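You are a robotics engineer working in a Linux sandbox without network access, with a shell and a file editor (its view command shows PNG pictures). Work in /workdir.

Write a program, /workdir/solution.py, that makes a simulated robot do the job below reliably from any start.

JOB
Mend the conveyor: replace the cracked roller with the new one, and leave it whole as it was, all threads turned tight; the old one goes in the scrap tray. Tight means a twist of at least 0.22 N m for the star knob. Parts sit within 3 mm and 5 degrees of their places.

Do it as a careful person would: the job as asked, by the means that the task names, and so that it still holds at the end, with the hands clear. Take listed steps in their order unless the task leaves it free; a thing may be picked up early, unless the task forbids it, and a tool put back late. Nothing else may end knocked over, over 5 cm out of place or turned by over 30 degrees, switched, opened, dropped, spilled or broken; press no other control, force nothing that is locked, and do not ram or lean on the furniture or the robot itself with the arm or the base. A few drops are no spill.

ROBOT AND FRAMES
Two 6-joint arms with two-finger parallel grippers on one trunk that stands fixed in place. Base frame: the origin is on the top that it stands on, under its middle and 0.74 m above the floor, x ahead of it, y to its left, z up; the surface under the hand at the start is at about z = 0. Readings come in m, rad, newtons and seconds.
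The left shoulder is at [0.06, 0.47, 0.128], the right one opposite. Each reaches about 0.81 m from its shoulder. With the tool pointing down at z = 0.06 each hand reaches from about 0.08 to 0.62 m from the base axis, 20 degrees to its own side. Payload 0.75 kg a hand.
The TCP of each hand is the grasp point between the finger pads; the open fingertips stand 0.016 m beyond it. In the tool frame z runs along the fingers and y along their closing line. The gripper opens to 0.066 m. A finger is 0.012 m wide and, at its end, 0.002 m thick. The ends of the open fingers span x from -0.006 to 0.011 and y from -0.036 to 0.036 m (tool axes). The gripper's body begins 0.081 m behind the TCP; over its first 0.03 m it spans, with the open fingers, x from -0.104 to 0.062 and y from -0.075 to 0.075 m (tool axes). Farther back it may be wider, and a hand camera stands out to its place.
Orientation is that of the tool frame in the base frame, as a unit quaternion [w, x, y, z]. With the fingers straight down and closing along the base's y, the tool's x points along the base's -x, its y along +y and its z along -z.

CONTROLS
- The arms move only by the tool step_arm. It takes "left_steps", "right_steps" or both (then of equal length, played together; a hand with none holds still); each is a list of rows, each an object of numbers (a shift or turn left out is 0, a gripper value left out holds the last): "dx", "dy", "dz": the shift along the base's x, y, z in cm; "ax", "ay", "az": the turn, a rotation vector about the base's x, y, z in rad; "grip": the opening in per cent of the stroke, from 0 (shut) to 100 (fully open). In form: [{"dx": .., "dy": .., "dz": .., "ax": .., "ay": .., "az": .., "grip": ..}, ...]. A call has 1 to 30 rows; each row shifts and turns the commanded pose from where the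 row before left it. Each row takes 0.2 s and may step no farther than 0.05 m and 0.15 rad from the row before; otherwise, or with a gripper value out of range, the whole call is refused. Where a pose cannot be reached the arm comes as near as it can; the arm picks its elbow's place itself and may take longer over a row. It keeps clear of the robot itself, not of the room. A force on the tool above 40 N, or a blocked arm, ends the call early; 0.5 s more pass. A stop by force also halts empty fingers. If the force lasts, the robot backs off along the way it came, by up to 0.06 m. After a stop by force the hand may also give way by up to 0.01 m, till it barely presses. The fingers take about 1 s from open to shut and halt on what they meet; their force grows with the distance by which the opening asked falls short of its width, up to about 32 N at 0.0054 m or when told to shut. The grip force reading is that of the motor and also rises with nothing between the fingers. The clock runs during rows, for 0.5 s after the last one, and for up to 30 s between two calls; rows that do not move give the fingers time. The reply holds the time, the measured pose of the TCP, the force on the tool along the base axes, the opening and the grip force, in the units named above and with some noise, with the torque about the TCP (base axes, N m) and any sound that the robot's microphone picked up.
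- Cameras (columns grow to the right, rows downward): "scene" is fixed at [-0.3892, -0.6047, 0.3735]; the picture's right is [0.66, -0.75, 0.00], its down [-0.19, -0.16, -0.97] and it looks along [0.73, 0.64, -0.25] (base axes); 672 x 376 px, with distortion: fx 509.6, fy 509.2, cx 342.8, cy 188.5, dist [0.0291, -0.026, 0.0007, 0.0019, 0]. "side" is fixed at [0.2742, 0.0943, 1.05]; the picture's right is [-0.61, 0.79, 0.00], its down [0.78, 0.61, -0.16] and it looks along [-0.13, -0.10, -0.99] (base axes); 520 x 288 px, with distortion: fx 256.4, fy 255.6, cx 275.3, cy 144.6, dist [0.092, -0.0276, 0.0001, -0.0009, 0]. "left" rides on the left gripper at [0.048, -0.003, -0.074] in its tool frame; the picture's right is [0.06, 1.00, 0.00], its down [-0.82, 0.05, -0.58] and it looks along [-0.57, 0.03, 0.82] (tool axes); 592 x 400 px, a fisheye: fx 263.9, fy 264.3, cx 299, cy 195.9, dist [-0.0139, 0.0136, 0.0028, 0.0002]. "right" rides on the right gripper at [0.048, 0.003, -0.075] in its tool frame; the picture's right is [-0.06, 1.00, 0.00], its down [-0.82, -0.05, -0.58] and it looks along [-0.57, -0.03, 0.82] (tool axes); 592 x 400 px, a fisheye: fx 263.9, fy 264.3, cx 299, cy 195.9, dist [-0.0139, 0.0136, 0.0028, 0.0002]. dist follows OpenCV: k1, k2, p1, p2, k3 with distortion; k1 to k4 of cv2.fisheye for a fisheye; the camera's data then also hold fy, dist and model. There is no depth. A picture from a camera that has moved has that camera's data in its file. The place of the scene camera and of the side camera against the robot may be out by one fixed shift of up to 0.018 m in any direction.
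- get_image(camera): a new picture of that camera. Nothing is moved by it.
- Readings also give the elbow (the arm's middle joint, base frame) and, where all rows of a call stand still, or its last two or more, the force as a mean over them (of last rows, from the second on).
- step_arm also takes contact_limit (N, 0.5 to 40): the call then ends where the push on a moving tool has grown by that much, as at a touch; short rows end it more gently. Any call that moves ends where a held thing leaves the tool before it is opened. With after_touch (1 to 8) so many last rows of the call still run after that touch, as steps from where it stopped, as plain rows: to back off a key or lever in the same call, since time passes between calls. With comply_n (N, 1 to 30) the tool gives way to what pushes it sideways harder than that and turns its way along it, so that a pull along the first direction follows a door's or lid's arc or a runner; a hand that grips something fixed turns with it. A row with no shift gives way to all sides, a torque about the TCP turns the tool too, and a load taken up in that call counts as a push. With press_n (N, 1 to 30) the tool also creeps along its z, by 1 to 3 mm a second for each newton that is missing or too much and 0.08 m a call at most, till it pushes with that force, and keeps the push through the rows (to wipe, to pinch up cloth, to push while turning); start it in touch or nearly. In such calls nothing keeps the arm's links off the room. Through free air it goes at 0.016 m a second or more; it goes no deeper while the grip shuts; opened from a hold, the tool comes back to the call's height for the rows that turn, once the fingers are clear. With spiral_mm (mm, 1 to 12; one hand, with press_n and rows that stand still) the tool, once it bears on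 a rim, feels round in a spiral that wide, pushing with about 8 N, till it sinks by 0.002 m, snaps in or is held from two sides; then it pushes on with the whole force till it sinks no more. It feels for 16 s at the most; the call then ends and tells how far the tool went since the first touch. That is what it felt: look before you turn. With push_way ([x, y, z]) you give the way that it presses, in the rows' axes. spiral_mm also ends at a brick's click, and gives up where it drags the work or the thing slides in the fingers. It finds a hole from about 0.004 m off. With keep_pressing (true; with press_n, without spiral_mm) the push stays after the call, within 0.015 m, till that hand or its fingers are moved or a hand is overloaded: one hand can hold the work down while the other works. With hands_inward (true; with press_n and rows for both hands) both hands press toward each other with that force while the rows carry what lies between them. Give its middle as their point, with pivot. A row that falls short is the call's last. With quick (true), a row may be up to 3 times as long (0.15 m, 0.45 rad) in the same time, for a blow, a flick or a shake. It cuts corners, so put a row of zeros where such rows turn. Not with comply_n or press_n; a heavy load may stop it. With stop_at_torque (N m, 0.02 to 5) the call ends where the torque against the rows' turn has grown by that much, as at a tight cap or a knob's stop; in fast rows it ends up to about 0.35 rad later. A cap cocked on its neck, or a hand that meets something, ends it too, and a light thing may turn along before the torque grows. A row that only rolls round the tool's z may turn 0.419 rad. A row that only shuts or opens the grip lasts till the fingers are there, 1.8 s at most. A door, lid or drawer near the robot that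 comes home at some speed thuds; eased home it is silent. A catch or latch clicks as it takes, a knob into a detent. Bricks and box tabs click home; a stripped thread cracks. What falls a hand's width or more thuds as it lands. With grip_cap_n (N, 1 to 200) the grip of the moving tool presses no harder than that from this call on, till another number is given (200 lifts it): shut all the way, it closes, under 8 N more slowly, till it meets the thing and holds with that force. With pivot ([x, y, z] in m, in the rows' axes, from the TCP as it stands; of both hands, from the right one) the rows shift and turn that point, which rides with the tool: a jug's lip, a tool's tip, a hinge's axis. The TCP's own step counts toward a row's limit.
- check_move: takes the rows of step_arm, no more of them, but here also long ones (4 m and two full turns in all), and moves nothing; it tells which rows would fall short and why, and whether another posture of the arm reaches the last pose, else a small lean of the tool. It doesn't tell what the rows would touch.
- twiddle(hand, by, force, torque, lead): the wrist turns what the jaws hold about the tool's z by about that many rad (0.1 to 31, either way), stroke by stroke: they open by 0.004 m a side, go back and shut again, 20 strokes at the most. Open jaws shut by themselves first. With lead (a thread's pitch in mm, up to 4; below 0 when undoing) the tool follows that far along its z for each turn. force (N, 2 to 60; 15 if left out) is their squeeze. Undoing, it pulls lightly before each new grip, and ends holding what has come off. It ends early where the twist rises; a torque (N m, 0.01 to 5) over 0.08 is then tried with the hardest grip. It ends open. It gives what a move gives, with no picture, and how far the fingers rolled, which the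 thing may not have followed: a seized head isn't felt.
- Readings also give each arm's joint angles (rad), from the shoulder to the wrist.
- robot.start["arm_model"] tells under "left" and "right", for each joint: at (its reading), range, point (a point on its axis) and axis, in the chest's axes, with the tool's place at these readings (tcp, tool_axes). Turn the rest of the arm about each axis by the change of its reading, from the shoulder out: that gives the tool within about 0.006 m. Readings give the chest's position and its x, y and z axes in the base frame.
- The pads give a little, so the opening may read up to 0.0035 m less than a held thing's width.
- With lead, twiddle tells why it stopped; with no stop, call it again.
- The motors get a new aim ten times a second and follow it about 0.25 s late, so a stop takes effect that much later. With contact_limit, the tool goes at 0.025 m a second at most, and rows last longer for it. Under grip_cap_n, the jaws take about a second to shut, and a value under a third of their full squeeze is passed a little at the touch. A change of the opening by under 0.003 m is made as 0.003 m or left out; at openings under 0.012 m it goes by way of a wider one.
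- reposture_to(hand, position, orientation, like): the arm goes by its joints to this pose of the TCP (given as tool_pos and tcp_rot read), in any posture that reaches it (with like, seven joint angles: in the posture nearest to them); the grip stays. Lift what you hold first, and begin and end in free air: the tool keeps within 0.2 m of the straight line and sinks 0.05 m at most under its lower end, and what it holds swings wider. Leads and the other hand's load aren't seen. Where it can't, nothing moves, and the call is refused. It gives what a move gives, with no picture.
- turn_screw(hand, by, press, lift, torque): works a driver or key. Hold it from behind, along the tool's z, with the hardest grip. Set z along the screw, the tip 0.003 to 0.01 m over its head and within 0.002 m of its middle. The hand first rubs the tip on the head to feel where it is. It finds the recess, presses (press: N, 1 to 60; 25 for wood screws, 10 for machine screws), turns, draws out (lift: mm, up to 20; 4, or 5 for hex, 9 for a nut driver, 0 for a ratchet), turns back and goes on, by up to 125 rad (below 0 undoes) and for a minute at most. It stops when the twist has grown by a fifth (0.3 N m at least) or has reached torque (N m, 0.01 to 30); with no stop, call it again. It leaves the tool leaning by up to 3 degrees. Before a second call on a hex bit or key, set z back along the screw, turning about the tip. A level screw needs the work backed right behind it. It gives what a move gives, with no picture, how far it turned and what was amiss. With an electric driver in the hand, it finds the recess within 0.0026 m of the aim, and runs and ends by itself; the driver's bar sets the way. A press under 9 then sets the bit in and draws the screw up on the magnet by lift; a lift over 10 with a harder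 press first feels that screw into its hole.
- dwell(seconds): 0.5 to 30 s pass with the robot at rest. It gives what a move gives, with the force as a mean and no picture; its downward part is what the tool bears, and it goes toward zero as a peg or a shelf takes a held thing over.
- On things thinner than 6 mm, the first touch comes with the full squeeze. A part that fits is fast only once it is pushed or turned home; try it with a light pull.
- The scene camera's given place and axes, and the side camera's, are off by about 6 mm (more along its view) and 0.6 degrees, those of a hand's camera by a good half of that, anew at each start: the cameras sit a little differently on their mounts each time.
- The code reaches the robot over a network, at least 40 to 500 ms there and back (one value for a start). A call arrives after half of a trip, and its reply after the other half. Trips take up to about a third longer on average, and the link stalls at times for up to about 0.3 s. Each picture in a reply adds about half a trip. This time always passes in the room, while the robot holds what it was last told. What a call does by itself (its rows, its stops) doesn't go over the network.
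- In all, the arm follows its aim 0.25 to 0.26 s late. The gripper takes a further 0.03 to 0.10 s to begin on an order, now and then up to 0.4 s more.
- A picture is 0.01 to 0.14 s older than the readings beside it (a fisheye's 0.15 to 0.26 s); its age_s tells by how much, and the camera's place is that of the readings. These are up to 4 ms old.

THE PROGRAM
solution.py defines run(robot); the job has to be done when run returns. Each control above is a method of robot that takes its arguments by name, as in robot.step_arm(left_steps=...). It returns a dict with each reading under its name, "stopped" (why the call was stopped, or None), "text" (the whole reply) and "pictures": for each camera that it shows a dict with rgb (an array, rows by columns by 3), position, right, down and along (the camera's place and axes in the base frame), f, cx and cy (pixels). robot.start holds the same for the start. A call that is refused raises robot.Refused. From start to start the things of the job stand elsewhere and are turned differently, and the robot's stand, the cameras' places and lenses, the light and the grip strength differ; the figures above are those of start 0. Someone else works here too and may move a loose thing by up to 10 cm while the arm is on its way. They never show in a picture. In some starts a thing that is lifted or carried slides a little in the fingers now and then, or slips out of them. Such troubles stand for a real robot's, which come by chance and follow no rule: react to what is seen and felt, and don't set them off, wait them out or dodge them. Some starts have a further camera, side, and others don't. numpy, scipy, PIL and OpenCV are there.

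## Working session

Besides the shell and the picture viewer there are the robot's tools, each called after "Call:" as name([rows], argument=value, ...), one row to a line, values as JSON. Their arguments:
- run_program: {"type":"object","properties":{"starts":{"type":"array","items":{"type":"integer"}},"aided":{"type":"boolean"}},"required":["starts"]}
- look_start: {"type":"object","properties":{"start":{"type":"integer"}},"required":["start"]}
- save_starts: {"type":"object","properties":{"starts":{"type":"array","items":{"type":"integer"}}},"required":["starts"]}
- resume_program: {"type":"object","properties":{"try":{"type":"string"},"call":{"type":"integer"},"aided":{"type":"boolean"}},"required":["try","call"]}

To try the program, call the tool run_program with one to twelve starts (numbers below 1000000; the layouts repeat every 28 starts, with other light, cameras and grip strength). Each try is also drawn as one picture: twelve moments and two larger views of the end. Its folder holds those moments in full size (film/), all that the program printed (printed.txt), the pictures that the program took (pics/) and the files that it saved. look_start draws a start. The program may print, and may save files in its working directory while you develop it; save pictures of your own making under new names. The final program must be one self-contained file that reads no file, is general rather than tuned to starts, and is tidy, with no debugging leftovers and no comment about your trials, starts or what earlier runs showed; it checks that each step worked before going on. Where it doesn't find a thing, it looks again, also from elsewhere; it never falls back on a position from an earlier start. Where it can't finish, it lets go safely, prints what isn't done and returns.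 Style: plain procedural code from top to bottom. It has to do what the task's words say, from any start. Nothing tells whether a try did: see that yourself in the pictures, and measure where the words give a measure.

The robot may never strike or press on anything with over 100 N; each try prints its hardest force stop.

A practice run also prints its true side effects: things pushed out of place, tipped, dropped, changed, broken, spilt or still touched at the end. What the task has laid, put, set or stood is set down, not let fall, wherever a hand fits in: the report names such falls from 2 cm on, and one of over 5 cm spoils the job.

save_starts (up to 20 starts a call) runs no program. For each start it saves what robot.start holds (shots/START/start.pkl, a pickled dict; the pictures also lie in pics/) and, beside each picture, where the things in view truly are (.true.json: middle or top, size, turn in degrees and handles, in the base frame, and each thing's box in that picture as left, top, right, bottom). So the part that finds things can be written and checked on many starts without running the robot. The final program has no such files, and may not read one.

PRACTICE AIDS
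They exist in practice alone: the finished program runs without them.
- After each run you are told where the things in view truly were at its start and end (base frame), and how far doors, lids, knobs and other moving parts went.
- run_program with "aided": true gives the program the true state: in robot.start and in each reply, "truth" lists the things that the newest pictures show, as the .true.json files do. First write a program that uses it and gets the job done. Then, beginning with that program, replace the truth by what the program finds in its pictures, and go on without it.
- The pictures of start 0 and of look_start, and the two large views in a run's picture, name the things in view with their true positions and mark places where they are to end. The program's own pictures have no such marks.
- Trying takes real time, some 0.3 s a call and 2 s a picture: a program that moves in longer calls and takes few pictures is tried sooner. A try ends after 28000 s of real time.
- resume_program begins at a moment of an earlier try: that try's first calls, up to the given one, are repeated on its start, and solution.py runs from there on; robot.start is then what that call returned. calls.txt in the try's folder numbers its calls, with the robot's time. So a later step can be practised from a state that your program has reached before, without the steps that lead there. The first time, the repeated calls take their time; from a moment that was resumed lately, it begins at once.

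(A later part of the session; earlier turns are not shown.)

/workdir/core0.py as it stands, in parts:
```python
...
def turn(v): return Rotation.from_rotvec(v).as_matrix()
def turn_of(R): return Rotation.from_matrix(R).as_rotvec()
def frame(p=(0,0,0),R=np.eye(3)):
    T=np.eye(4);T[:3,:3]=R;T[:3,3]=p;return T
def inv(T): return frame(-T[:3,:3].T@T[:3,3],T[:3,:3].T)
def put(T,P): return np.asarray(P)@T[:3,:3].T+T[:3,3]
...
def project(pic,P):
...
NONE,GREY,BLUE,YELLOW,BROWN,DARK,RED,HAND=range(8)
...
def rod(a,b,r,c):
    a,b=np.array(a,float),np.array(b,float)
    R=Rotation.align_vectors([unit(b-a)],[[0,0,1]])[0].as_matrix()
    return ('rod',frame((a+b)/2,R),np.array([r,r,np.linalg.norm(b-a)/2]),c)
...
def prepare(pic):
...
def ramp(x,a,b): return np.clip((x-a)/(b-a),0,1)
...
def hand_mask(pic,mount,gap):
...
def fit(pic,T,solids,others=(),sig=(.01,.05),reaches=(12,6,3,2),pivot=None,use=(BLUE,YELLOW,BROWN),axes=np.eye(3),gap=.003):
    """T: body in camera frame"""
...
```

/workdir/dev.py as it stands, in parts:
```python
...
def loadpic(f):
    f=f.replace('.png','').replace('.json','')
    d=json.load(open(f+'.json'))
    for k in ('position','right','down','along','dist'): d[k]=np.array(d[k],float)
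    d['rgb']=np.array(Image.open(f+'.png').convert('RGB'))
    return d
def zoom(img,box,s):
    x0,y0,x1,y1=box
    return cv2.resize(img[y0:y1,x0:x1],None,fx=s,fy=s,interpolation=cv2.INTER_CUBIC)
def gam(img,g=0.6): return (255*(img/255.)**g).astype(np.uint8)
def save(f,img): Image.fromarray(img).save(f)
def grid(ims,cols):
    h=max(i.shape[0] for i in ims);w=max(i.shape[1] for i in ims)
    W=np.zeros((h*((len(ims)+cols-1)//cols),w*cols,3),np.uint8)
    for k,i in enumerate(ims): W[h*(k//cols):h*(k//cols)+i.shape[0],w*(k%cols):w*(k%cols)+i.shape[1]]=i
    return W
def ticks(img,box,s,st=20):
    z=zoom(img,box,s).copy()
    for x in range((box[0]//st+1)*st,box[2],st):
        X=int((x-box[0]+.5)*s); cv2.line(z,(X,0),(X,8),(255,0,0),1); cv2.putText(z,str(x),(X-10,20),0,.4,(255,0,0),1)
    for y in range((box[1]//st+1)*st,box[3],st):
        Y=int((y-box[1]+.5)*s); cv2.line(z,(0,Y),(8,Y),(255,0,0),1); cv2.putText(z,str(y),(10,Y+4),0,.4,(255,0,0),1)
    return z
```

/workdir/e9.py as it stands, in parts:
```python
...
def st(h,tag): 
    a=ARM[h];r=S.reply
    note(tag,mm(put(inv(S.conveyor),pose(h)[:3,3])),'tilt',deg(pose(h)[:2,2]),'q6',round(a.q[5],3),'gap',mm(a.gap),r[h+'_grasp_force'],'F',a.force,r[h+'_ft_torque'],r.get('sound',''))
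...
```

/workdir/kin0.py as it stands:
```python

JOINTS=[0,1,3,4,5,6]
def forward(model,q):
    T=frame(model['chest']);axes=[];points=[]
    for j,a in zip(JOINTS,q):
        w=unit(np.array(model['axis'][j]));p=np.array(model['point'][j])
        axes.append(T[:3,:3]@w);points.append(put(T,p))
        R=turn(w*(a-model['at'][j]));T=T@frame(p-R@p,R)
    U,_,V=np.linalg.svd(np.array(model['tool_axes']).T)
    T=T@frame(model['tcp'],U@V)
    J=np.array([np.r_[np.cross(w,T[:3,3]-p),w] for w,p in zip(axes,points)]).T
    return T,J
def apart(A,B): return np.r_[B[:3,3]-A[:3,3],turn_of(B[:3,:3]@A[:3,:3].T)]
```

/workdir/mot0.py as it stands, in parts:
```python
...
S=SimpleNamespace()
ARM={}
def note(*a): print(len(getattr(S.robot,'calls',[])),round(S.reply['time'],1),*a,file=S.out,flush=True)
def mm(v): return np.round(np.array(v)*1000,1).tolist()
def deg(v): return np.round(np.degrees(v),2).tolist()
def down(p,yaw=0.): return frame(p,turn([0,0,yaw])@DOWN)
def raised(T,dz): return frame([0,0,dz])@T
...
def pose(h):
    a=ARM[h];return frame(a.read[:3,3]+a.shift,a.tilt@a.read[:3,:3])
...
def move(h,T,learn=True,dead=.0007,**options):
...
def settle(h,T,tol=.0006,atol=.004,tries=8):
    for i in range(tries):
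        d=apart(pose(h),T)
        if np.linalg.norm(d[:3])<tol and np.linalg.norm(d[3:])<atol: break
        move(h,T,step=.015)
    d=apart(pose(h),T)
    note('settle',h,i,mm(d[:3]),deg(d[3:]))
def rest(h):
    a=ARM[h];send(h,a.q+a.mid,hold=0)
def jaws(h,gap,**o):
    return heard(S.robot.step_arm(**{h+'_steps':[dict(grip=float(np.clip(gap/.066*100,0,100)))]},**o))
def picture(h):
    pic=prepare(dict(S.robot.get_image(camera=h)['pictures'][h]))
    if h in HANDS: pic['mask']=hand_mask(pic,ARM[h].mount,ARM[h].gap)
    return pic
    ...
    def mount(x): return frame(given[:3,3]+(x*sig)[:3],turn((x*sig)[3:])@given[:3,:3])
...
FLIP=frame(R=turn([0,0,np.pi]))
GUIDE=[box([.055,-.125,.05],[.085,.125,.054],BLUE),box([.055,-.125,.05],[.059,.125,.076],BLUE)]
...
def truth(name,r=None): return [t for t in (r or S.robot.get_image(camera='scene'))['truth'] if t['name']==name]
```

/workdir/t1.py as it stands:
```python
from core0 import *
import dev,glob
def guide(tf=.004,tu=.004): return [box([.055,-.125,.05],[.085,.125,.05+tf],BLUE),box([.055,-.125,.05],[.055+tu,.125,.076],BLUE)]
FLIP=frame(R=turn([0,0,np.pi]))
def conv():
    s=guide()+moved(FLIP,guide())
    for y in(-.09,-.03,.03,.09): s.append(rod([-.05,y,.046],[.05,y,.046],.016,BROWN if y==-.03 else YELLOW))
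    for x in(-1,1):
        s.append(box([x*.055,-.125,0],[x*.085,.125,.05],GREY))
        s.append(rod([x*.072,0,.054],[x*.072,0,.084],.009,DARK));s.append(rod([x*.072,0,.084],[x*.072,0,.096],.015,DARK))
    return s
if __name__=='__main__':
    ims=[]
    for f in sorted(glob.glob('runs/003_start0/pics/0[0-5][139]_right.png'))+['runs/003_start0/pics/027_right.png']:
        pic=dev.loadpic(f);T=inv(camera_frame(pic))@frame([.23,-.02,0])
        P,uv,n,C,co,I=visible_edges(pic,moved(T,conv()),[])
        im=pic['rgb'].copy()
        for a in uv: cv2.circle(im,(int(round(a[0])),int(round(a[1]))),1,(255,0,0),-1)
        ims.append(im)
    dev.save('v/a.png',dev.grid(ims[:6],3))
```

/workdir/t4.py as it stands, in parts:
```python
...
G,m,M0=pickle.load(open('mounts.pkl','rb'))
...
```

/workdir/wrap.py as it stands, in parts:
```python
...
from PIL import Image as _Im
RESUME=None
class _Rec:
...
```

View /workdir/v/a.png

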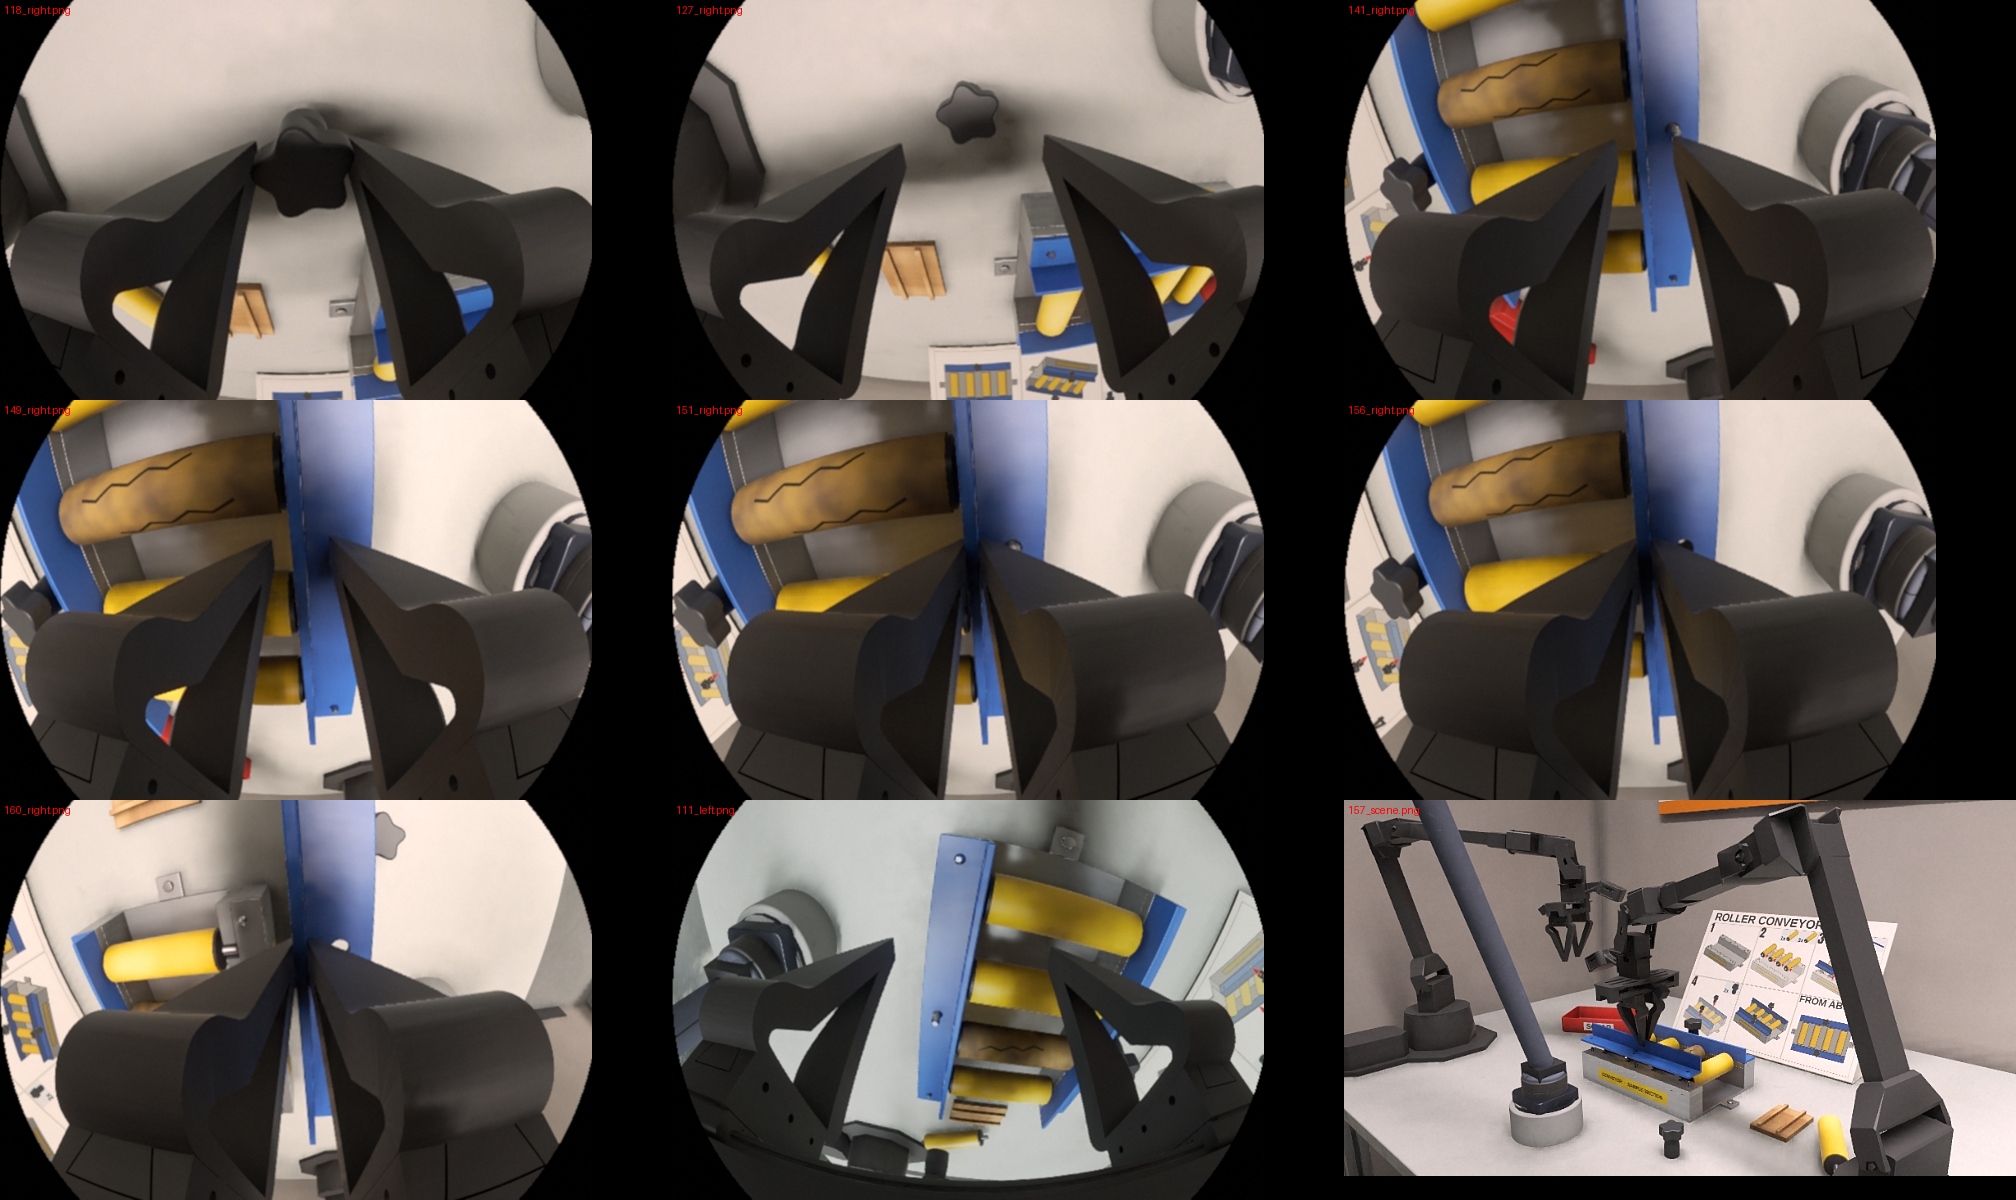

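```bash
cd /workdir && cp e9.py e10.py && cat >> e10.py <<'EOF'
    global resync
    def resync(h): ARM[h].aim=ARM[h].q.copy()
    move(l,down(C+[-.04,.05,.16],-np.pi+.1));move(l,down([.25,.25,.2],-1.0))
    move(h,down(C+[-.057,0,.14],np.pi/2))
    G0=C+[-.0569,-.0004,.0793]
    def inhand():
        pic=picture(h)
        T=inv(a.mount)@inv(down([-.0569,-.0004,.0793],np.pi/2))@FLIP
        T,info=fit(pic,T,GUIDE,pivot=inv(a.mount)[:3,3],sig=(.003,.02),reaches=(6,3,2),gap=.002)
        G=pose(h)@a.mount@T;E=inv(S.conveyor)@G@FLIP
        note('inhand',info['n'],round(info['share'],2),mm(put(E,[-.072,0,.05])),deg(turn_of(E[:3,:3])),mm(info['sd']))
    for dx,dy,yaw in ((0,0,0),(1,0,0),(2,0,0),(-1.5,0,0),(0,1.5,0),(0,-2.5,0),(0,0,.7),(0,0,0)):
        P=G0+[dx/1000,dy/1000,0];Y=np.pi/2+np.radians(yaw)
        settle(h,down(P+[0,0,.022],Y),.001,.01,3);settle(h,down(P+[0,0,.0105],Y),.0005,.003,5);st(h,'hover %s'%((dx,dy,yaw),))
        for z in (.007,.004,.001,-.002):
            move(h,down(P+[0,0,z],Y),learn=False);st(h,'  down %g'%z)
            if pose(h)[2,3]>P[2]+z+.002: break
        inhand()
        move(h,down(P+[0,0,.012],Y),learn=False) if (dx,dy,yaw)!=(0,0,0) or len(S.robot.calls)<190 else 0
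    note(truth('side guide'))
EOF
cat core0.py kin0.py mot0.py e10.py wrap.py | sed "s/^RESUME=None/RESUME=('011_start0',150)/" > solution.py
```

```text
(no output)
```

Call:
resume_program(try="011_start0", call=150, aided=true)

```text
start 0: the program ran to its end; ended at 309 s after 104 calls; force stops 0; side effects: rl guide1 is still touched; picture: runs/012_start0/film.png
truly, at the start (base frame, m): yellow roller middle [0.23, 0.07, 0.046], turned -90.0 degrees; yellow roller middle [0.23, 0.01, 0.046], turned -90.0 degrees; new roller middle [0.205, -0.339, 0.016], turned -60.0 degrees; yellow roller middle [0.23, -0.11, 0.046], turned -90.0 degrees; side guide middle [0.3, -0.02, 0.063], turned -90.0 degrees; side guide middle [0.16, -0.02, 0.063], turned 90.0 degrees; star knob middle [0.302, -0.021, 0.075], turned -90.0 degrees; star knob middle [0.158, -0.021, 0.075], turned -90.0 degrees; cracked roller middle [0.23, -0.05, 0.046], turned -90.0 degrees; scrap top [0.36, 0.293, 0.004], turned -60.0 degrees; scrap tray middle [0.36, 0.293, 0.018], turned -60.0 degrees; leaflet middle [0.523, -0.06, 0.133], turned -90.0 degrees
truly, at the end (base frame, m): yellow roller middle [0.23, 0.07, 0.046], turned -90.0 degrees; yellow roller middle [0.23, 0.01, 0.046], turned -90.0 degrees; new roller middle [0.205, -0.339, 0.016], turned -60.0 degrees; yellow roller middle [0.23, -0.11, 0.046], turned -90.0 degrees; side guide middle [0.3, -0.02, 0.063], turned -90.0 degrees; side guide middle [0.16, -0.02, 0.063], turned 90.0 degrees; star knob middle [0.302, -0.021, 0.075], turned -90.0 degrees; star knob middle [0.066, -0.181, 0.021], turned -169.0 degrees; cracked roller middle [0.23, -0.05, 0.046], turned -90.0 degrees; scrap top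 [0.36, 0.293, 0.004], turned -60.0 degrees; scrap tray middle [0.36, 0.293, 0.018], turned -60.0 degrees; leaflet middle [0.523, -0.06, 0.133], turned -90.0 degrees
real seconds 135 cpu 4 calls 254 pictures 29
```

```bash
cd /workdir && awk '$1>150' runs/012_start0/o.txt | cut -c1-190
```

```text
156 217.8 settle right 2 [0.4, 0.1, 0.6] [0.06, -0.01, -0.15]
161 223.2 settle right 4 [-0.3, -0.3, -0.1] [-0.04, 0.14, -0.27]
161 223.2 hover (0, 0, 0) [-56.6, -0.1, 89.9] tilt [0.14, 0.04] q6 -0.262 gap 3.2 32.4 F [ 0.1 -2.2  0.7] [-0.06, -0.03, 0.03] 
162 224.2   down 0.007 [-56.8, -0.3, 86.2] tilt [0.18, 0.23] q6 -0.262 gap 3.2 31.6 F [0.1 1.1 0.4] [-0.1, 0.04, -0.02] 
163 225.1   down 0.004 [-56.2, -0.1, 82.1] tilt [-0.07, -0.01] q6 -0.264 gap 3.2 31.9 F [1.  1.7 0.6] [-0.11, 0.01, 0.07] 
164 226.1   down 0.001 [-56.3, -0.2, 81.2] tilt [-0.09, 0.12] q6 -0.264 gap 3.2 31.8 F [ 1.2  2.  -0.2] [-0.11, -0.03, 0.06] 
165 227.1   down -0.002 [-56.1, -0.2, 79.3] tilt [0.19, 0.22] q6 -0.262 gap 3.2 32.3 F [0.9 1.1 8. ] [-0.15, 0.14, 0.04] 
166 227.1 inhand 132 0.93 [-71.0, 0.5, 49.9] [0.02, -0.26, 0.16] [0.2, 1.9, 2.0, 9.3, 11.8, 8.1]
170 231.5 settle right 2 [-0.8, -1.2, -1.7] [-0.16, 0.3, 0.03]
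175 236.7 settle right 4 [0.5, 0.1, 0.2] [-0.19, -0.03, 0.03]
175 236.7 hover (1, 0, 0) [-56.4, -0.5, 89.6] tilt [-0.03, 0.19] q6 -0.26 gap 3.2 32.4 F [-0.3 -3.  -1.3] [0.06, -0.04, 0.01] 
176 237.7   down 0.007 [-56.4, -0.6, 86.2] tilt [-0.02, 0.2] q6 -0.262 gap 3.2 32.0 F [1.3 0.7 0.2] [-0.17, 0.03, 0.03] 
177 238.7   down 0.004 [-56.4, -0.2, 82.7] tilt [-0.09, -0.04] q6 -0.264 gap 3.2 32.3 F [ 0.4 -1.1 -0.3] [-0.03, -0.02, 0.04] 
178 239.6   down 0.001 [-56.3, -0.3, 79.3] tilt [0.06, 0.12] q6 -0.264 gap 3.2 32.5 F [ 0.1 -1.2  0.7] [0.13, 0.06, 0.01] 
179 240.6   down -0.002 [-56.2, -0.3, 79.2] tilt [-0.12, 0.15] q6 -0.265 gap 3.2 32.3 F [ 0.6  0.5 11.2] [-0.34, 0.01, 0.04] 
180 240.6 inhand 132 0.92 [-71.2, 0.5, 50.0] [0.04, 0.02, 0.02] [0.2, 1.9, 2.0, 9.3, 11.6, 8.0]
184 244.8 settle right 2 [-0.3, -0.5, -1.6] [-0.11, 0.02, -0.08]
189 249.8 settle right 4 [0.4, 0.3, 1.1] [-0.09, -0.14, -0.01]
189 249.8 hover (2, 0, 0) [-55.3, -0.7, 88.7] tilt [-0.14, 0.09] q6 -0.264 gap 3.2 32.3 F [0.7 3.9 0.7] [-0.13, 0.02, -0.03] 
190 250.8   down 0.007 [-55.7, -0.6, 85.5] tilt [-0.07, 0.08] q6 -0.264 gap 3.2 32.2 F [-0.1  1.2  1.1] [0.2, 0.07, -0.01] 
191 251.8   down 0.004 [-55.5, -0.2, 82.0] tilt [-0.03, -0.17] q6 -0.265 gap 3.2 32.4 F [0.3 0.9 0.3] [-0.06, 0.03, 0.06] 
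192 252.7   down 0.001 [-55.6, -0.2, 79.4] tilt [-0.06, 0.09] q6 -0.265 gap 3.2 31.6 F [2.  4.5 1.5] [-0.27, 0.05, 0.05] 
193 253.7   down -0.002 [-55.6, -0.2, 79.3] tilt [-0.05, 0.16] q6 -0.265 gap 3.2 32.0 F [-0.7 -0.3 12. ] [-0.4, 0.04, 0.07] 
194 253.7 inhand 136 0.96 [-70.5, 0.5, 50.6] [-0.16, 0.05, 0.2] [0.2, 1.9, 2.0, 9.1, 12.0, 8.2]
196 256.0 settle right 1 [0.5, -0.5, -0.7] [-0.16, 0.08, -0.09]
201 261.0 settle right 4 [-1.8, 0.1, -0.3] [-0.16, 0.17, 0.15]
201 261.0 hover (-1.5, 0, 0) [-56.6, -0.5, 90.1] tilt [0.17, 0.16] q6 -0.255 gap 3.2 32.0 F [ 3.1  6.8 -0.9] [-0.07, -0.04, 0.0] 
202 262.0   down 0.007 [-56.6, -0.8, 88.8] tilt [0.21, 0.28] q6 -0.255 gap 3.2 31.9 F [2.7 3.  1.7] [-0.05, -0.04, 0.0] 
203 262.0 inhand 128 0.96 [-71.4, 0.6, 59.1] [0.27, -0.4, -0.42] [0.2, 1.9, 2.1, 9.7, 13.2, 8.9]
207 266.2 settle right 2 [0.6, -0.2, -0.1] [0.07, 0.15, -0.21]
212 271.4 settle right 4 [-0.6, 0.2, 0.6] [0.07, 0.01, 0.09]
212 271.4 hover (0, 1.5, 0) [-56.3, 0.9, 89.2] tilt [0.01, -0.07] q6 -0.257 gap 3.2 32.4 F [ 2.7  2.4 -3.4] [0.02, -0.04, 0.07] 
213 272.4   down 0.007 [-56.3, 1.1, 87.1] tilt [0.07, -0.23] q6 -0.257 gap 3.2 32.2 F [ 1.6 -0.7  0.7] [-0.15, -0.01, 0.03] 
214 273.3   down 0.004 [-56.3, 0.5, 83.4] tilt [-0.09, -0.03] q6 -0.262 gap 3.2 32.1 F [ 1.  -0.1  0.8] [-0.21, -0.01, 0.04] 
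215 274.3   down 0.001 [-56.3, 0.5, 80.9] tilt [-0.1, -0.05] q6 -0.26 gap 3.2 32.2 F [ 1.5 -0.3  1.2] [-0.16, 0.02, 0.06] 
216 275.3   down -0.002 [-56.2, 0.5, 79.2] tilt [0.04, 0.08] q6 -0.26 gap 3.2 32.2 F [2.  0.7 9.6] [-0.24, 0.09, 0.0] 
217 275.3 inhand 133 0.94 [-71.3, 1.3, 50.0] [-0.01, -0.19, 0.16] [0.2, 1.9, 2.0, 9.4, 12.0, 8.2]
221 279.5 settle right 2 [1.3, 1.0, 0.0] [0.34, -0.09, -0.15]
226 284.5 settle right 4 [-0.6, -1.5, -0.8] [-0.46, 0.26, 0.33]
226 284.5 hover (0, -2.5, 0) [-56.3, -1.4, 90.6] tilt [0.26, 0.46] q6 -0.253 gap 3.4 31.7 F [2.6 8.3 0.1] [0.32, -0.08, -0.15] 
227 285.5   down 0.007 [-56.3, -1.2, 88.9] tilt [-0.03, 0.47] q6 -0.258 gap 3.4 32.0 F [2.3 7.9 3.7] [0.01, -0.03, -0.07] 
228 285.5 inhand 131 0.98 [-71.2, 0.7, 59.3] [0.6, -0.19, -1.17] [0.2, 1.9, 2.1, 9.5, 13.1, 8.8]
232 289.7 settle right 2 [0.7, 1.5, -0.3] [0.03, -0.1, -0.18]
237 294.9 settle right 4 [-0.5, 0.1, -0.3] [0.02, 0.14, -0.11]
237 294.9 hover (0, 0, 0.7) [-56.4, -0.5, 90.1] tilt [0.14, -0.02] q6 -0.272 gap 3.2 32.5 F [-0.1 -0.6 -4.3] [0.2, -0.07, -0.02] 
238 295.9   down 0.007 [-56.6, -0.3, 87.6] tilt [-0.01, -0.14] q6 -0.271 gap 3.2 31.5 F [1.5 0.5 1. ] [-0.05, -0.06, -0.02] 
239 296.8   down 0.004 [-56.5, -0.2, 83.6] tilt [-0.14, -0.2] q6 -0.271 gap 3.2 31.9 F [1.1 0.8 1.7] [-0.06, -0.03, -0.1] 
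240 297.8   down 0.001 [-56.5, -0.2, 81.6] tilt [-0.09, -0.02] q6 -0.271 gap 3.2 31.8 F [2.4 4.2 0.2] [-0.08, -0.04, -0.06] 
241 298.8   down -0.002 [-56.2, -0.2, 79.3] tilt [-0.02, 0.2] q6 -0.271 gap 3.2 32.0 F [2.3 3.4 9.2] [-0.34, 0.09, -0.04] 
242 298.8 inhand 122 0.92 [-71.3, 0.8, 49.9] [0.06, -0.01, 0.21] [0.2, 1.9, 2.0, 9.7, 13.2, 8.8]
245 302.0 settle right 2 [0.0, 0.3, -0.5] [-0.01, 0.02, 0.18]
248 305.3 settle right 3 [-0.1, 0.2, 0.3] [0.07, -0.01, 0.1]
248 305.3 hover (0, 0, 0) [-56.8, -0.6, 89.5] tilt [-0.01, -0.07] q6 -0.257 gap 3.2 32.2 F [ 1.  -0.3 -4. ] [0.11, -0.02, 0.01] 
249 306.3   down 0.007 [-56.8, -0.8, 85.9] tilt [0.08, 0.18] q6 -0.264 gap 3.2 32.2 F [0.7 2.1 0.7] [-0.22, 0.01, 0.01] 
250 307.3   down 0.004 [-56.4, -0.2, 82.6] tilt [0.02, 0.0] q6 -0.262 gap 3.2 31.9 F [ 0.  -2.   0.2] [-0.11, -0.01, 0.09] 
251 308.2   down 0.001 [-56.3, -0.2, 79.2] tilt [0.09, 0.26] q6 -0.262 gap 3.2 32.5 F [2.2 2.5 9. ] [-0.31, 0.08, 0.01] 
252 309.2   down -0.002 [-56.4, 0.2, 79.2] tilt [0.07, 0.21] q6 -0.262 gap 3.2 32.7 F [-1.3 -7.5  5.1] [0.24, -0.01, 0.06] 
253 309.2 inhand 133 0.94 [-71.4, 0.9, 49.9] [-0.0, -0.15, 0.15] [0.2, 1.9, 2.0, 9.3, 11.8, 8.1]
254 309.2 [{'name': 'side guide', 'centre': [0.3, -0.02, 0.063], 'size': [0.25, 0.03, 0.026], 'yaw': -90.0, 'tilt': 0, 'foot_top_z': [0.05, 0.076]}, {'name': 'side guide', 'centre': [0.16, -
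```

```bash
cd /workdir && python3 - <<'EOF'
s=open('e10.py').read()
s=s[:s.index("    for dx,dy,yaw in")]
s+='''    for dx,dy,yaw in ((1.7,0,0),(-1.2,0,0),(3,0,0),(.6,2,0),(.6,-3,0),(.6,0,1.2),(.6,0,-2.5),(.6,0,0)):
        P=G0+[dx/1000,dy/1000,0];Y=np.pi/2+np.radians(yaw)
        move(h,down(P+[0,0,.025],Y));settle(h,down(P+[0,0,.017],Y),.0005,.003,5);st(h,'hover %s'%((dx,dy,yaw),))
        for z in (.012,.007,.002,-.002):
            move(h,down(P+[0,0,z],Y),learn=False);st(h,'  down %g'%z)
            if pose(h)[2,3]>P[2]+z+.004: break
        inhand()
        if yaw==0 and dx==.6 and dy==0: break
        T=pose(h);move(h,raised(T,.02),learn=False)
    jaws(h,.02);move(h,down(P+[0,0,.05],Y))
    note(truth('side guide'))
    K=np.array([.066,-.181,0])
    move(h,down(K+[0,0,.12]),grip=.05);settle(h,down(K+[0,0,.09]),.002,.01);rest(h);picture(h)
'''
open('e10.py','w').write(s)
EOF
cat core0.py kin0.py mot0.py e10.py wrap.py | sed "s/^RESUME=None/RESUME=('011_start0',150)/" > solution.py
```

```text
(no output)
```

Call:
resume_program(try="011_start0", call=150, aided=true)

```text
start 0: the program ran to its end; ended at 309 s after 104 calls; force stops 0; side effects: none; picture: runs/013_start0/film.png
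truly, at the start (base frame, m): yellow roller middle [0.23, 0.07, 0.046], turned -90.0 degrees; yellow roller middle [0.23, 0.01, 0.046], turned -90.0 degrees; new roller middle [0.205, -0.339, 0.016], turned -60.0 degrees; yellow roller middle [0.23, -0.11, 0.046], turned -90.0 degrees; side guide middle [0.3, -0.02, 0.063], turned -90.0 degrees; side guide middle [0.16, -0.02, 0.063], turned 90.0 degrees; star knob middle [0.302, -0.021, 0.075], turned -90.0 degrees; star knob middle [0.158, -0.021, 0.075], turned -90.0 degrees; cracked roller middle [0.23, -0.05, 0.046], turned -90.0 degrees; scrap top [0.36, 0.293, 0.004], turned -60.0 degrees; scrap tray middle [0.36, 0.293, 0.018], turned -60.0 degrees; leaflet middle [0.523, -0.06, 0.133], turned -90.0 degrees
truly, at the end (base frame, m): yellow roller middle [0.23, 0.07, 0.046], turned -90.0 degrees; yellow roller middle [0.23, 0.01, 0.046], turned -90.0 degrees; new roller middle [0.205, -0.339, 0.016], turned -60.0 degrees; yellow roller middle [0.23, -0.11, 0.046], turned -90.0 degrees; side guide middle [0.3, -0.02, 0.063], turned -90.0 degrees; side guide middle [0.16, -0.02, 0.063], turned 90.0 degrees; star knob middle [0.302, -0.021, 0.075], turned -90.0 degrees; star knob middle [0.066, -0.181, 0.021], turned -169.0 degrees; cracked roller middle [0.23, -0.05, 0.046], turned -90.0 degrees; scrap top [0.36, 0.293, 0.004], turned -60.0 degrees; scrap tray middle [0.36, 0.293, 0.018], turned -60.0 degrees; leaflet middle [0.523, -0.06, 0.133], turned -90.0 degrees
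real seconds 229 cpu 4 calls 254 pictures 30
```

```bash
cd /workdir && awk '$1>150' runs/013_start0/o.txt | grep -v settle | cut -c1-170
```

```text
159 220.1 hover (1.7, 0, 0) [-55.9, -0.5, 96.2] tilt [-0.11, -0.04] q6 -0.262 gap 3.2 32.6 F [ 0.3  0.3 -1.8] [-0.15, 0.03, -0.03] 
160 221.1   down 0.012 [-55.2, -0.1, 89.2] tilt [0.04, -0.3] q6 -0.262 gap 3.2 31.9 F [0.6 1.  0.7] [-0.12, 0.04, -0.02] 
161 222.0   down 0.007 [-55.3, 0.4, 86.5] tilt [0.02, 0.04] q6 -0.26 gap 3.2 31.9 F [ 1.   5.9 -1.5] [-0.09, 0.01, 0.0] 
162 223.0   down 0.002 [-55.4, 0.0, 80.1] tilt [-0.05, 0.12] q6 -0.267 gap 3.2 32.3 F [-0.1  0.8  0.1] [-0.07, -0.03, 0.02] 
163 223.9   down -0.002 [-55.4, -0.0, 79.1] tilt [-0.04, 0.15] q6 -0.265 gap 3.2 31.8 F [-1.1 -0.2 12.1] [-0.21, 0.1, 0.03] 
164 223.9 inhand 137 0.96 [-70.3, 0.8, 50.4] [-0.22, 0.04, 0.14] [0.2, 1.9, 2.0, 9.2, 12.1, 8.2]
171 231.7 hover (-1.2, 0, 0) [-58.0, -1.3, 96.5] tilt [-0.02, -0.19] q6 -0.257 gap 3.2 31.9 F [-1.2 -4.1 -1.6] [0.05, -0.02, 0.0] 
172 232.6   down 0.012 [-56.8, -0.5, 91.5] tilt [0.08, 0.21] q6 -0.257 gap 3.2 32.2 F [1.  0.5 1.1] [-0.07, -0.01, -0.01] 
173 233.6   down 0.007 [-56.6, -0.6, 88.1] tilt [0.13, 0.35] q6 -0.257 gap 3.2 31.9 F [1.3 2.9 1.5] [-0.05, 0.0, -0.04] 
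174 234.6   down 0.002 [-56.4, -0.5, 83.5] tilt [0.19, 0.63] q6 -0.26 gap 3.2 31.7 F [2.3 4.4 1.5] [-0.08, 0.01, 0.08] 
175 235.5   down -0.002 [-56.4, -0.4, 79.5] tilt [0.17, 0.55] q6 -0.26 gap 3.2 32.2 F [2.5 3.6 1.8] [-0.13, -0.06, 0.02] 
176 235.5 inhand 133 0.94 [-71.3, 0.3, 49.7] [0.17, -0.32, 0.05] [0.2, 1.9, 2.0, 9.5, 11.9, 8.2]
183 242.6 hover (3, 0, 0) [-53.5, -0.0, 96.1] tilt [0.05, 0.18] q6 -0.269 gap 3.2 31.9 F [-0.3  0.9 -0.1] [-0.13, 0.03, 0.0] 
184 243.6   down 0.012 [-54.6, 0.7, 93.0] tilt [-0.05, 0.39] q6 -0.265 gap 3.2 32.2 F [-0.2  0.8  2.9] [-0.11, 0.06, 0.0] 
185 244.6   down 0.007 [-55.0, -0.2, 86.7] tilt [-0.1, 0.21] q6 -0.265 gap 3.2 31.8 F [-0.8  1.7  0.4] [-0.1, 0.08, -0.01] 
186 245.5   down 0.002 [-55.2, -0.2, 81.7] tilt [-0.13, 0.11] q6 -0.267 gap 3.2 31.8 F [-0.5  1.2  0.7] [-0.06, 0.08, 0.01] 
187 246.5   down -0.002 [-55.4, 0.5, 79.2] tilt [-0.06, 0.27] q6 -0.267 gap 3.2 31.8 F [-0.9  1.2  2.8] [0.13, 0.13, 0.05] 
188 246.5 inhand 137 0.97 [-70.3, 1.0, 50.2] [-0.17, 0.04, 0.25] [0.2, 1.9, 2.0, 9.4, 12.0, 8.3]
195 253.6 hover (0.6, 2, 0) [-56.7, 0.9, 94.4] tilt [-0.1, -0.45] q6 -0.262 gap 3.2 31.8 F [-1.4 -3.9 -2.5] [-0.05, -0.06, -0.01] 
196 254.6   down 0.012 [-56.6, 1.9, 93.6] tilt [-0.11, -0.07] q6 -0.258 gap 3.2 31.3 F [ 1.2  4.  -1.3] [-0.13, 0.05, 0.0] 
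197 255.5   down 0.007 [-55.3, 1.0, 87.6] tilt [0.14, -0.03] q6 -0.267 gap 3.2 32.7 F [ 0.3 -0.8  1.2] [-0.16, 0.09, 0.01] 
198 256.5   down 0.002 [-55.6, 0.8, 82.9] tilt [0.01, -0.1] q6 -0.262 gap 3.2 31.7 F [ 0.6 -0.9  0.2] [-0.16, -0.02, 0.06] 
199 257.5   down -0.002 [-55.6, 0.7, 79.3] tilt [0.0, -0.14] q6 -0.26 gap 3.2 32.2 F [-0.1 -2.8  3. ] [0.05, 0.09, 0.05] 
200 257.5 inhand 140 0.99 [-70.5, 1.5, 50.5] [-0.24, -0.1, 0.06] [0.2, 1.9, 2.0, 9.4, 11.9, 8.1]
207 264.8 hover (0.6, -3, 0) [-55.6, -3.7, 95.0] tilt [-0.05, -0.21] q6 -0.262 gap 3.2 32.1 F [-1.8 -3.1 -0.8] [0.06, -0.05, 0.01] 
208 265.7   down 0.012 [-55.7, -1.7, 93.0] tilt [0.14, 0.47] q6 -0.264 gap 3.2 32.4 F [0.1 3.1 2.4] [-0.09, 0.03, -0.03] 
209 266.7   down 0.007 [-56.1, -0.9, 88.4] tilt [0.04, 0.52] q6 -0.264 gap 3.2 31.9 F [0.4 3.  1.2] [-0.06, 0.03, -0.03] 
210 267.7   down 0.002 [-56.0, -0.4, 84.1] tilt [0.09, 0.71] q6 -0.265 gap 3.2 32.1 F [0.8 3.5 1.9] [-0.08, 0.04, 0.0] 
211 268.6   down -0.002 [-56.3, -0.5, 80.5] tilt [0.16, 0.87] q6 -0.267 gap 3.2 32.3 F [0.  3.6 1.8] [-0.03, 0.02, 0.04] 
212 268.6 inhand 137 0.96 [-71.2, -0.0, 51.0] [0.32, -0.16, 0.14] [0.2, 1.9, 2.1, 9.4, 12.1, 8.4]
219 275.7 hover (0.6, 0, 1.2) [-55.1, 0.6, 97.2] tilt [0.1, 0.33] q6 -0.281 gap 3.2 31.6 F [-0.8 -0.5 -2.9] [-0.09, -0.02, 0.02] 
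220 276.7   down 0.012 [-55.7, -0.4, 90.9] tilt [0.09, 0.32] q6 -0.284 gap 3.2 32.1 F [0.6 1.1 0.6] [-0.14, 0.05, 0.04] 
221 277.7   down 0.007 [-55.9, -0.1, 86.8] tilt [0.2, 0.25] q6 -0.276 gap 3.2 31.8 F [0.5 2.1 0.9] [-0.03, 0.04, -0.03] 
222 278.6   down 0.002 [-55.9, 0.0, 81.1] tilt [-0.04, 0.09] q6 -0.278 gap 3.2 32.3 F [-0.5  1.2  0.3] [-0.12, 0.01, -0.01] 
223 279.6   down -0.002 [-55.7, 0.2, 79.2] tilt [0.0, 0.37] q6 -0.278 gap 3.2 31.7 F [0.3 0.8 8.6] [-0.27, 0.06, -0.05] 
224 279.6 inhand 137 0.96 [-70.6, 0.7, 50.0] [-0.0, 0.0, 0.37] [0.2, 1.9, 2.0, 9.5, 12.0, 8.4]
231 287.3 hover (0.6, 0, -2.5) [-56.6, -1.2, 96.4] tilt [-0.13, -0.19] q6 -0.215 gap 3.2 31.7 F [-1.5 -3.6 -3.2] [0.08, -0.04, 0.0] 
232 288.3   down 0.012 [-56.0, -0.6, 91.4] tilt [0.11, -0.09] q6 -0.215 gap 3.2 32.1 F [ 0.  -0.8  0.5] [-0.03, 0.05, 0.02] 
233 289.3   down 0.007 [-55.9, 0.1, 88.7] tilt [0.19, 0.21] q6 -0.215 gap 3.2 31.5 F [-0.1  0.   3.2] [0.11, -0.01, 0.02] 
234 290.2   down 0.002 [-55.8, 0.1, 88.4] tilt [0.24, 0.39] q6 -0.215 gap 3.2 32.5 F [-0.6 -1.2 14.3] [-0.32, 0.08, 0.02] 
235 290.2 inhand 143 1.0 [-70.5, 2.2, 59.4] [0.43, -0.39, -2.63] [0.2, 1.9, 2.0, 9.3, 12.1, 8.3]
242 297.6 hover (0.6, 0, 0) [-55.7, -0.5, 97.3] tilt [0.02, 0.07] q6 -0.26 gap 3.2 32.0 F [ 2.1  4.5 -2.1] [-0.12, 0.02, 0.02] 
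243 298.5   down 0.012 [-55.9, 0.3, 93.3] tilt [0.18, 0.58] q6 -0.26 gap 3.2 32.1 F [ 0.1 -0.1  0.2] [-0.1, 0.04, -0.02] 
244 299.5   down 0.007 [-55.9, -0.7, 88.5] tilt [0.2, 0.58] q6 -0.26 gap 3.2 32.0 F [0.1 0.9 1.5] [-0.1, 0.05, -0.02] 
245 300.4   down 0.002 [-55.9, -0.7, 83.3] tilt [0.2, 0.6] q6 -0.26 gap 3.2 32.0 F [ 0.4 -0.1  0.9] [-0.05, 0.03, 0.03] 
246 301.4   down -0.002 [-56.1, -0.5, 80.6] tilt [0.23, 0.36] q6 -0.26 gap 3.2 32.3 F [-0.5 -2.2  0.4] [-0.28, 0.1, -0.01] 
247 301.4 inhand 133 0.93 [-70.9, 0.9, 51.4] [0.51, -0.4, -0.06] [0.2, 1.9, 2.0, 9.2, 11.7, 8.0]
250 303.9 [{'name': 'side guide', 'centre': [0.3, -0.02, 0.063], 'size': [0.25, 0.03, 0.026], 'yaw': -90.0, 'tilt': 0, 'foot_top_z': [0.05, 0.076]}, {'name': 'side guide'
```

```bash
cd /workdir && ls runs/013_start0/pics | tail -3 && python3 - <<'EOF'
import dev,glob,numpy as np
a=dev.loadpic('runs/011_start0/pics/118_right.png')['rgb']
b=dev.loadpic('runs/011_start0/pics/127_right.png')['rgb']
c=dev.loadpic(sorted(glob.glob('runs/013_start0/pics/*right.png'))[-1])['rgb']
d=dev.loadpic('runs/011_start0/pics/157_scene.png')['rgb']
dev.save('v/a.png',dev.grid([dev.ticks(dev.gam(a),(230,85,380,235),5),dev.ticks(dev.gam(b),(245,60,345,160),7),dev.ticks(dev.gam(c),(220,40,370,190),5),dev.ticks(dev.gam(d),(295,305,360,370),11)],2))
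EOF
```

```text
290_scene.png
294_right.json
294_right.png
```

View /workdir/v/a.png

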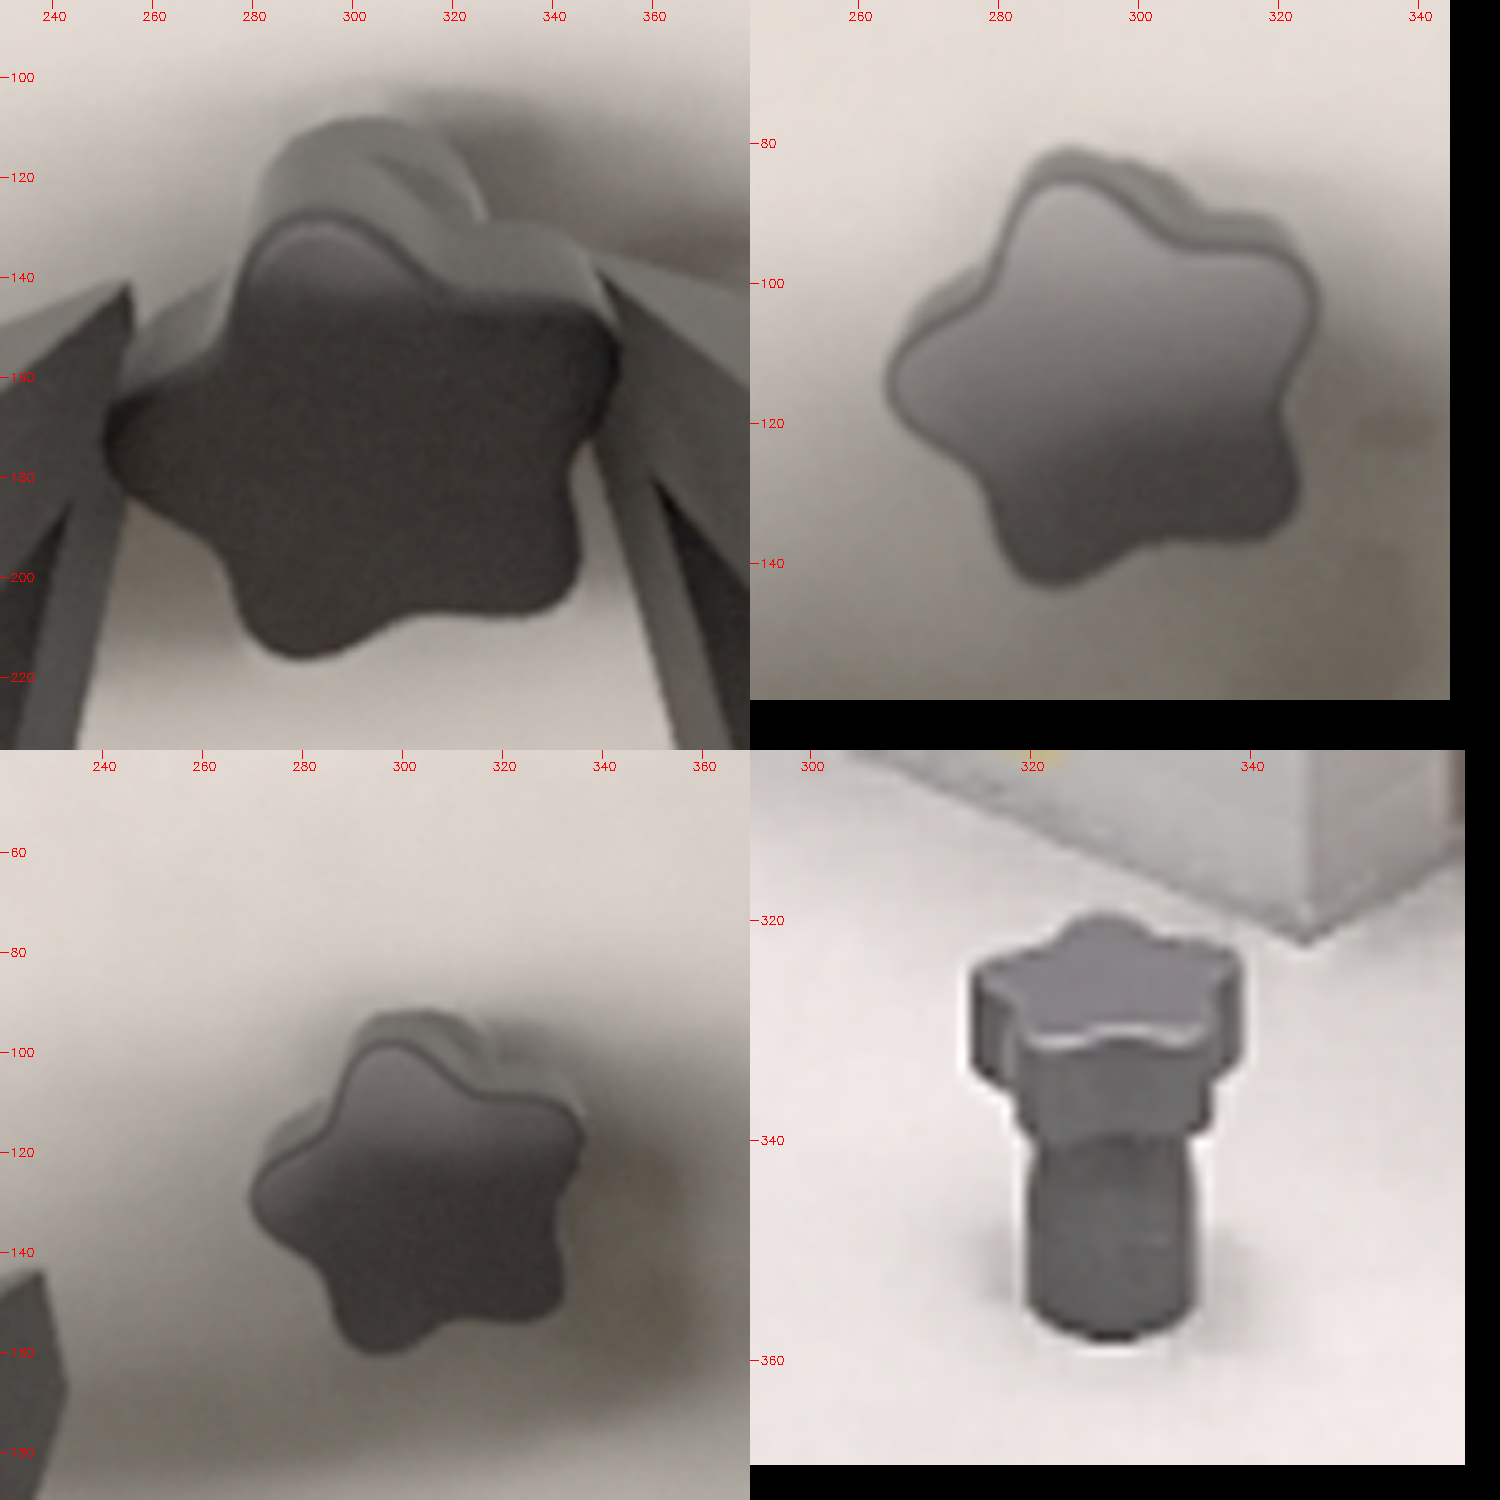

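```bash
cd /workdir && cat > t8.py <<'EOF'
exec(open('core0.py').read());exec(open('kin0.py').read());exec(open('mot0.py').read())
import dev,pickle,glob
from t4 import mount,M0,draw
oc=colours
def colours(pic,rgb):
    out=oc(pic,rgb);out[...,DARK]=ramp(np.log((rgb.max(-1)+5)/pic['level']),0,-2.)*(1-out[...,[BLUE,BROWN,RED]].max(-1));return out
def knob(rh=.010,rl=.0048,R=.0162,rc=.0122,zb=.030):
    return [rod([0,0,0],[0,0,zb],rh,DARK),rod([0,0,zb],[0,0,.042],rc,DARK)]+[rod([(R-rl)*np.cos(a),(R-rl)*np.sin(a),zb],[(R-rl)*np.cos(a),(R-rl)*np.sin(a),.042],rl,DARK) for a in np.arange(5)*2*np.pi/5]
M=mount(0,'right');ims=[]
for f,gap,held in (('011_start0/pics/118',.0304,1),('011_start0/pics/127',.05,0),('013_start0/pics/294',.05,0)):
    pic=prepare(dev.loadpic(f'runs/{f}_right.png'));pic['mask']=hand_mask(pic,M,gap)
    read=pic['T']@inv(M0['right']);P=frame(read[:3,3]+[-.005,.0085,-.0025],turn(np.radians([1.9,-1.2,.2]))@read[:3,:3])
    best=None
    for ph in np.radians([0,18,36,54]):
        W=frame(P[:3,3]-[0,0,.0435] if held else [.066,-.181,0],turn([0,0,ph]))
        T=inv(P@M)@W
        T,info=fit(pic,T,knob(),sig=(.003,.003,.002,.02,.02,.3),axes=T[:3,:3],reaches=(8,4,2,2),use=(DARK,),gap=.0015,pivot=put(T,[0,0,.035]))
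        if best is None or info['n']>best[1]['n']: best=T,info
    T,info=best;G=P@M@T
    print(info['n'],round(info['share'],2),round(info['rms'],2),mm(G[:3,3]),deg(turn_of(G[:3,:3])),mm(info['sd']),'in tool',mm(put(M@T,[[0,0,0],[0,0,.042]])))
    for i in range(7): 
        m=(info['I']==i)&(info['w']>.3);print(i,m.sum(),np.round(np.median(info['r'][m]),2) if m.any() else '',end='; ')
    print()
    c=project(pic,put(T,[0,0,.03])).astype(int);box_=(c[0]-70,c[1]-60,c[0]+70,c[1]+80);z=dev.zoom(dev.gam(pic['rgb']),box_,4).copy()
    for p,s,g in zip(project(pic,put(T@inv(T),info['P'])),info['seen'],info['good']):
        cv2.circle(z,tuple(((s-box_[:2]+.5)*4).astype(int)),1,(0,255,0) if g else (255,0,0),-1)
    for p in info['uv']: cv2.circle(z,tuple(((p-box_[:2]+.5)*4).astype(int)),0,(255,255,0),-1)
    ims.append(z)
dev.save('v/a.png',dev.grid(ims,3))
EOF
python3 t8.py
```

```text
43 0.52 0.37 [67.9, -180.6, 10.9] [-0.01, 0.05, 47.49] [0.4, 0.5, 0.7, 14.5, 13.8, 21.5] in tool [[1.7, 1.0, 43.5], [1.6, 1.0, 1.5]]
0 11 0.03; 1 10 0.01; 2 14 0.12; 3 0 ; 4 4 -0.48; 5 2 0.94; 6 11 0.05; 
75 0.72 0.47 [67.4, -181.1, 0.7] [-0.09, -0.07, 47.11] [0.4, 0.3, 1.2, 16.3, 18.2, 29.7] in tool [[2.7, -2.8, 102.1], [2.8, -2.1, 60.1]]
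0 6 -0.31; 1 9 0.43; 2 17 0.07; 3 12 0.48; 4 5 0.17; 5 19 0.34; 6 13 0.18; 
78 0.76 0.39 [68.0, -181.0, 0.3] [-0.03, -0.16, 46.48] [0.3, 0.5, 1.1, 12.8, 13.8, 24.6] in tool [[-1.1, 1.6, 90.0], [-1.3, 1.5, 48.0]]
0 15 -0.14; 1 11 0.11; 2 16 -0.05; 3 8 0.22; 4 4 0.27; 5 16 0.19; 6 12 0.1; 
```

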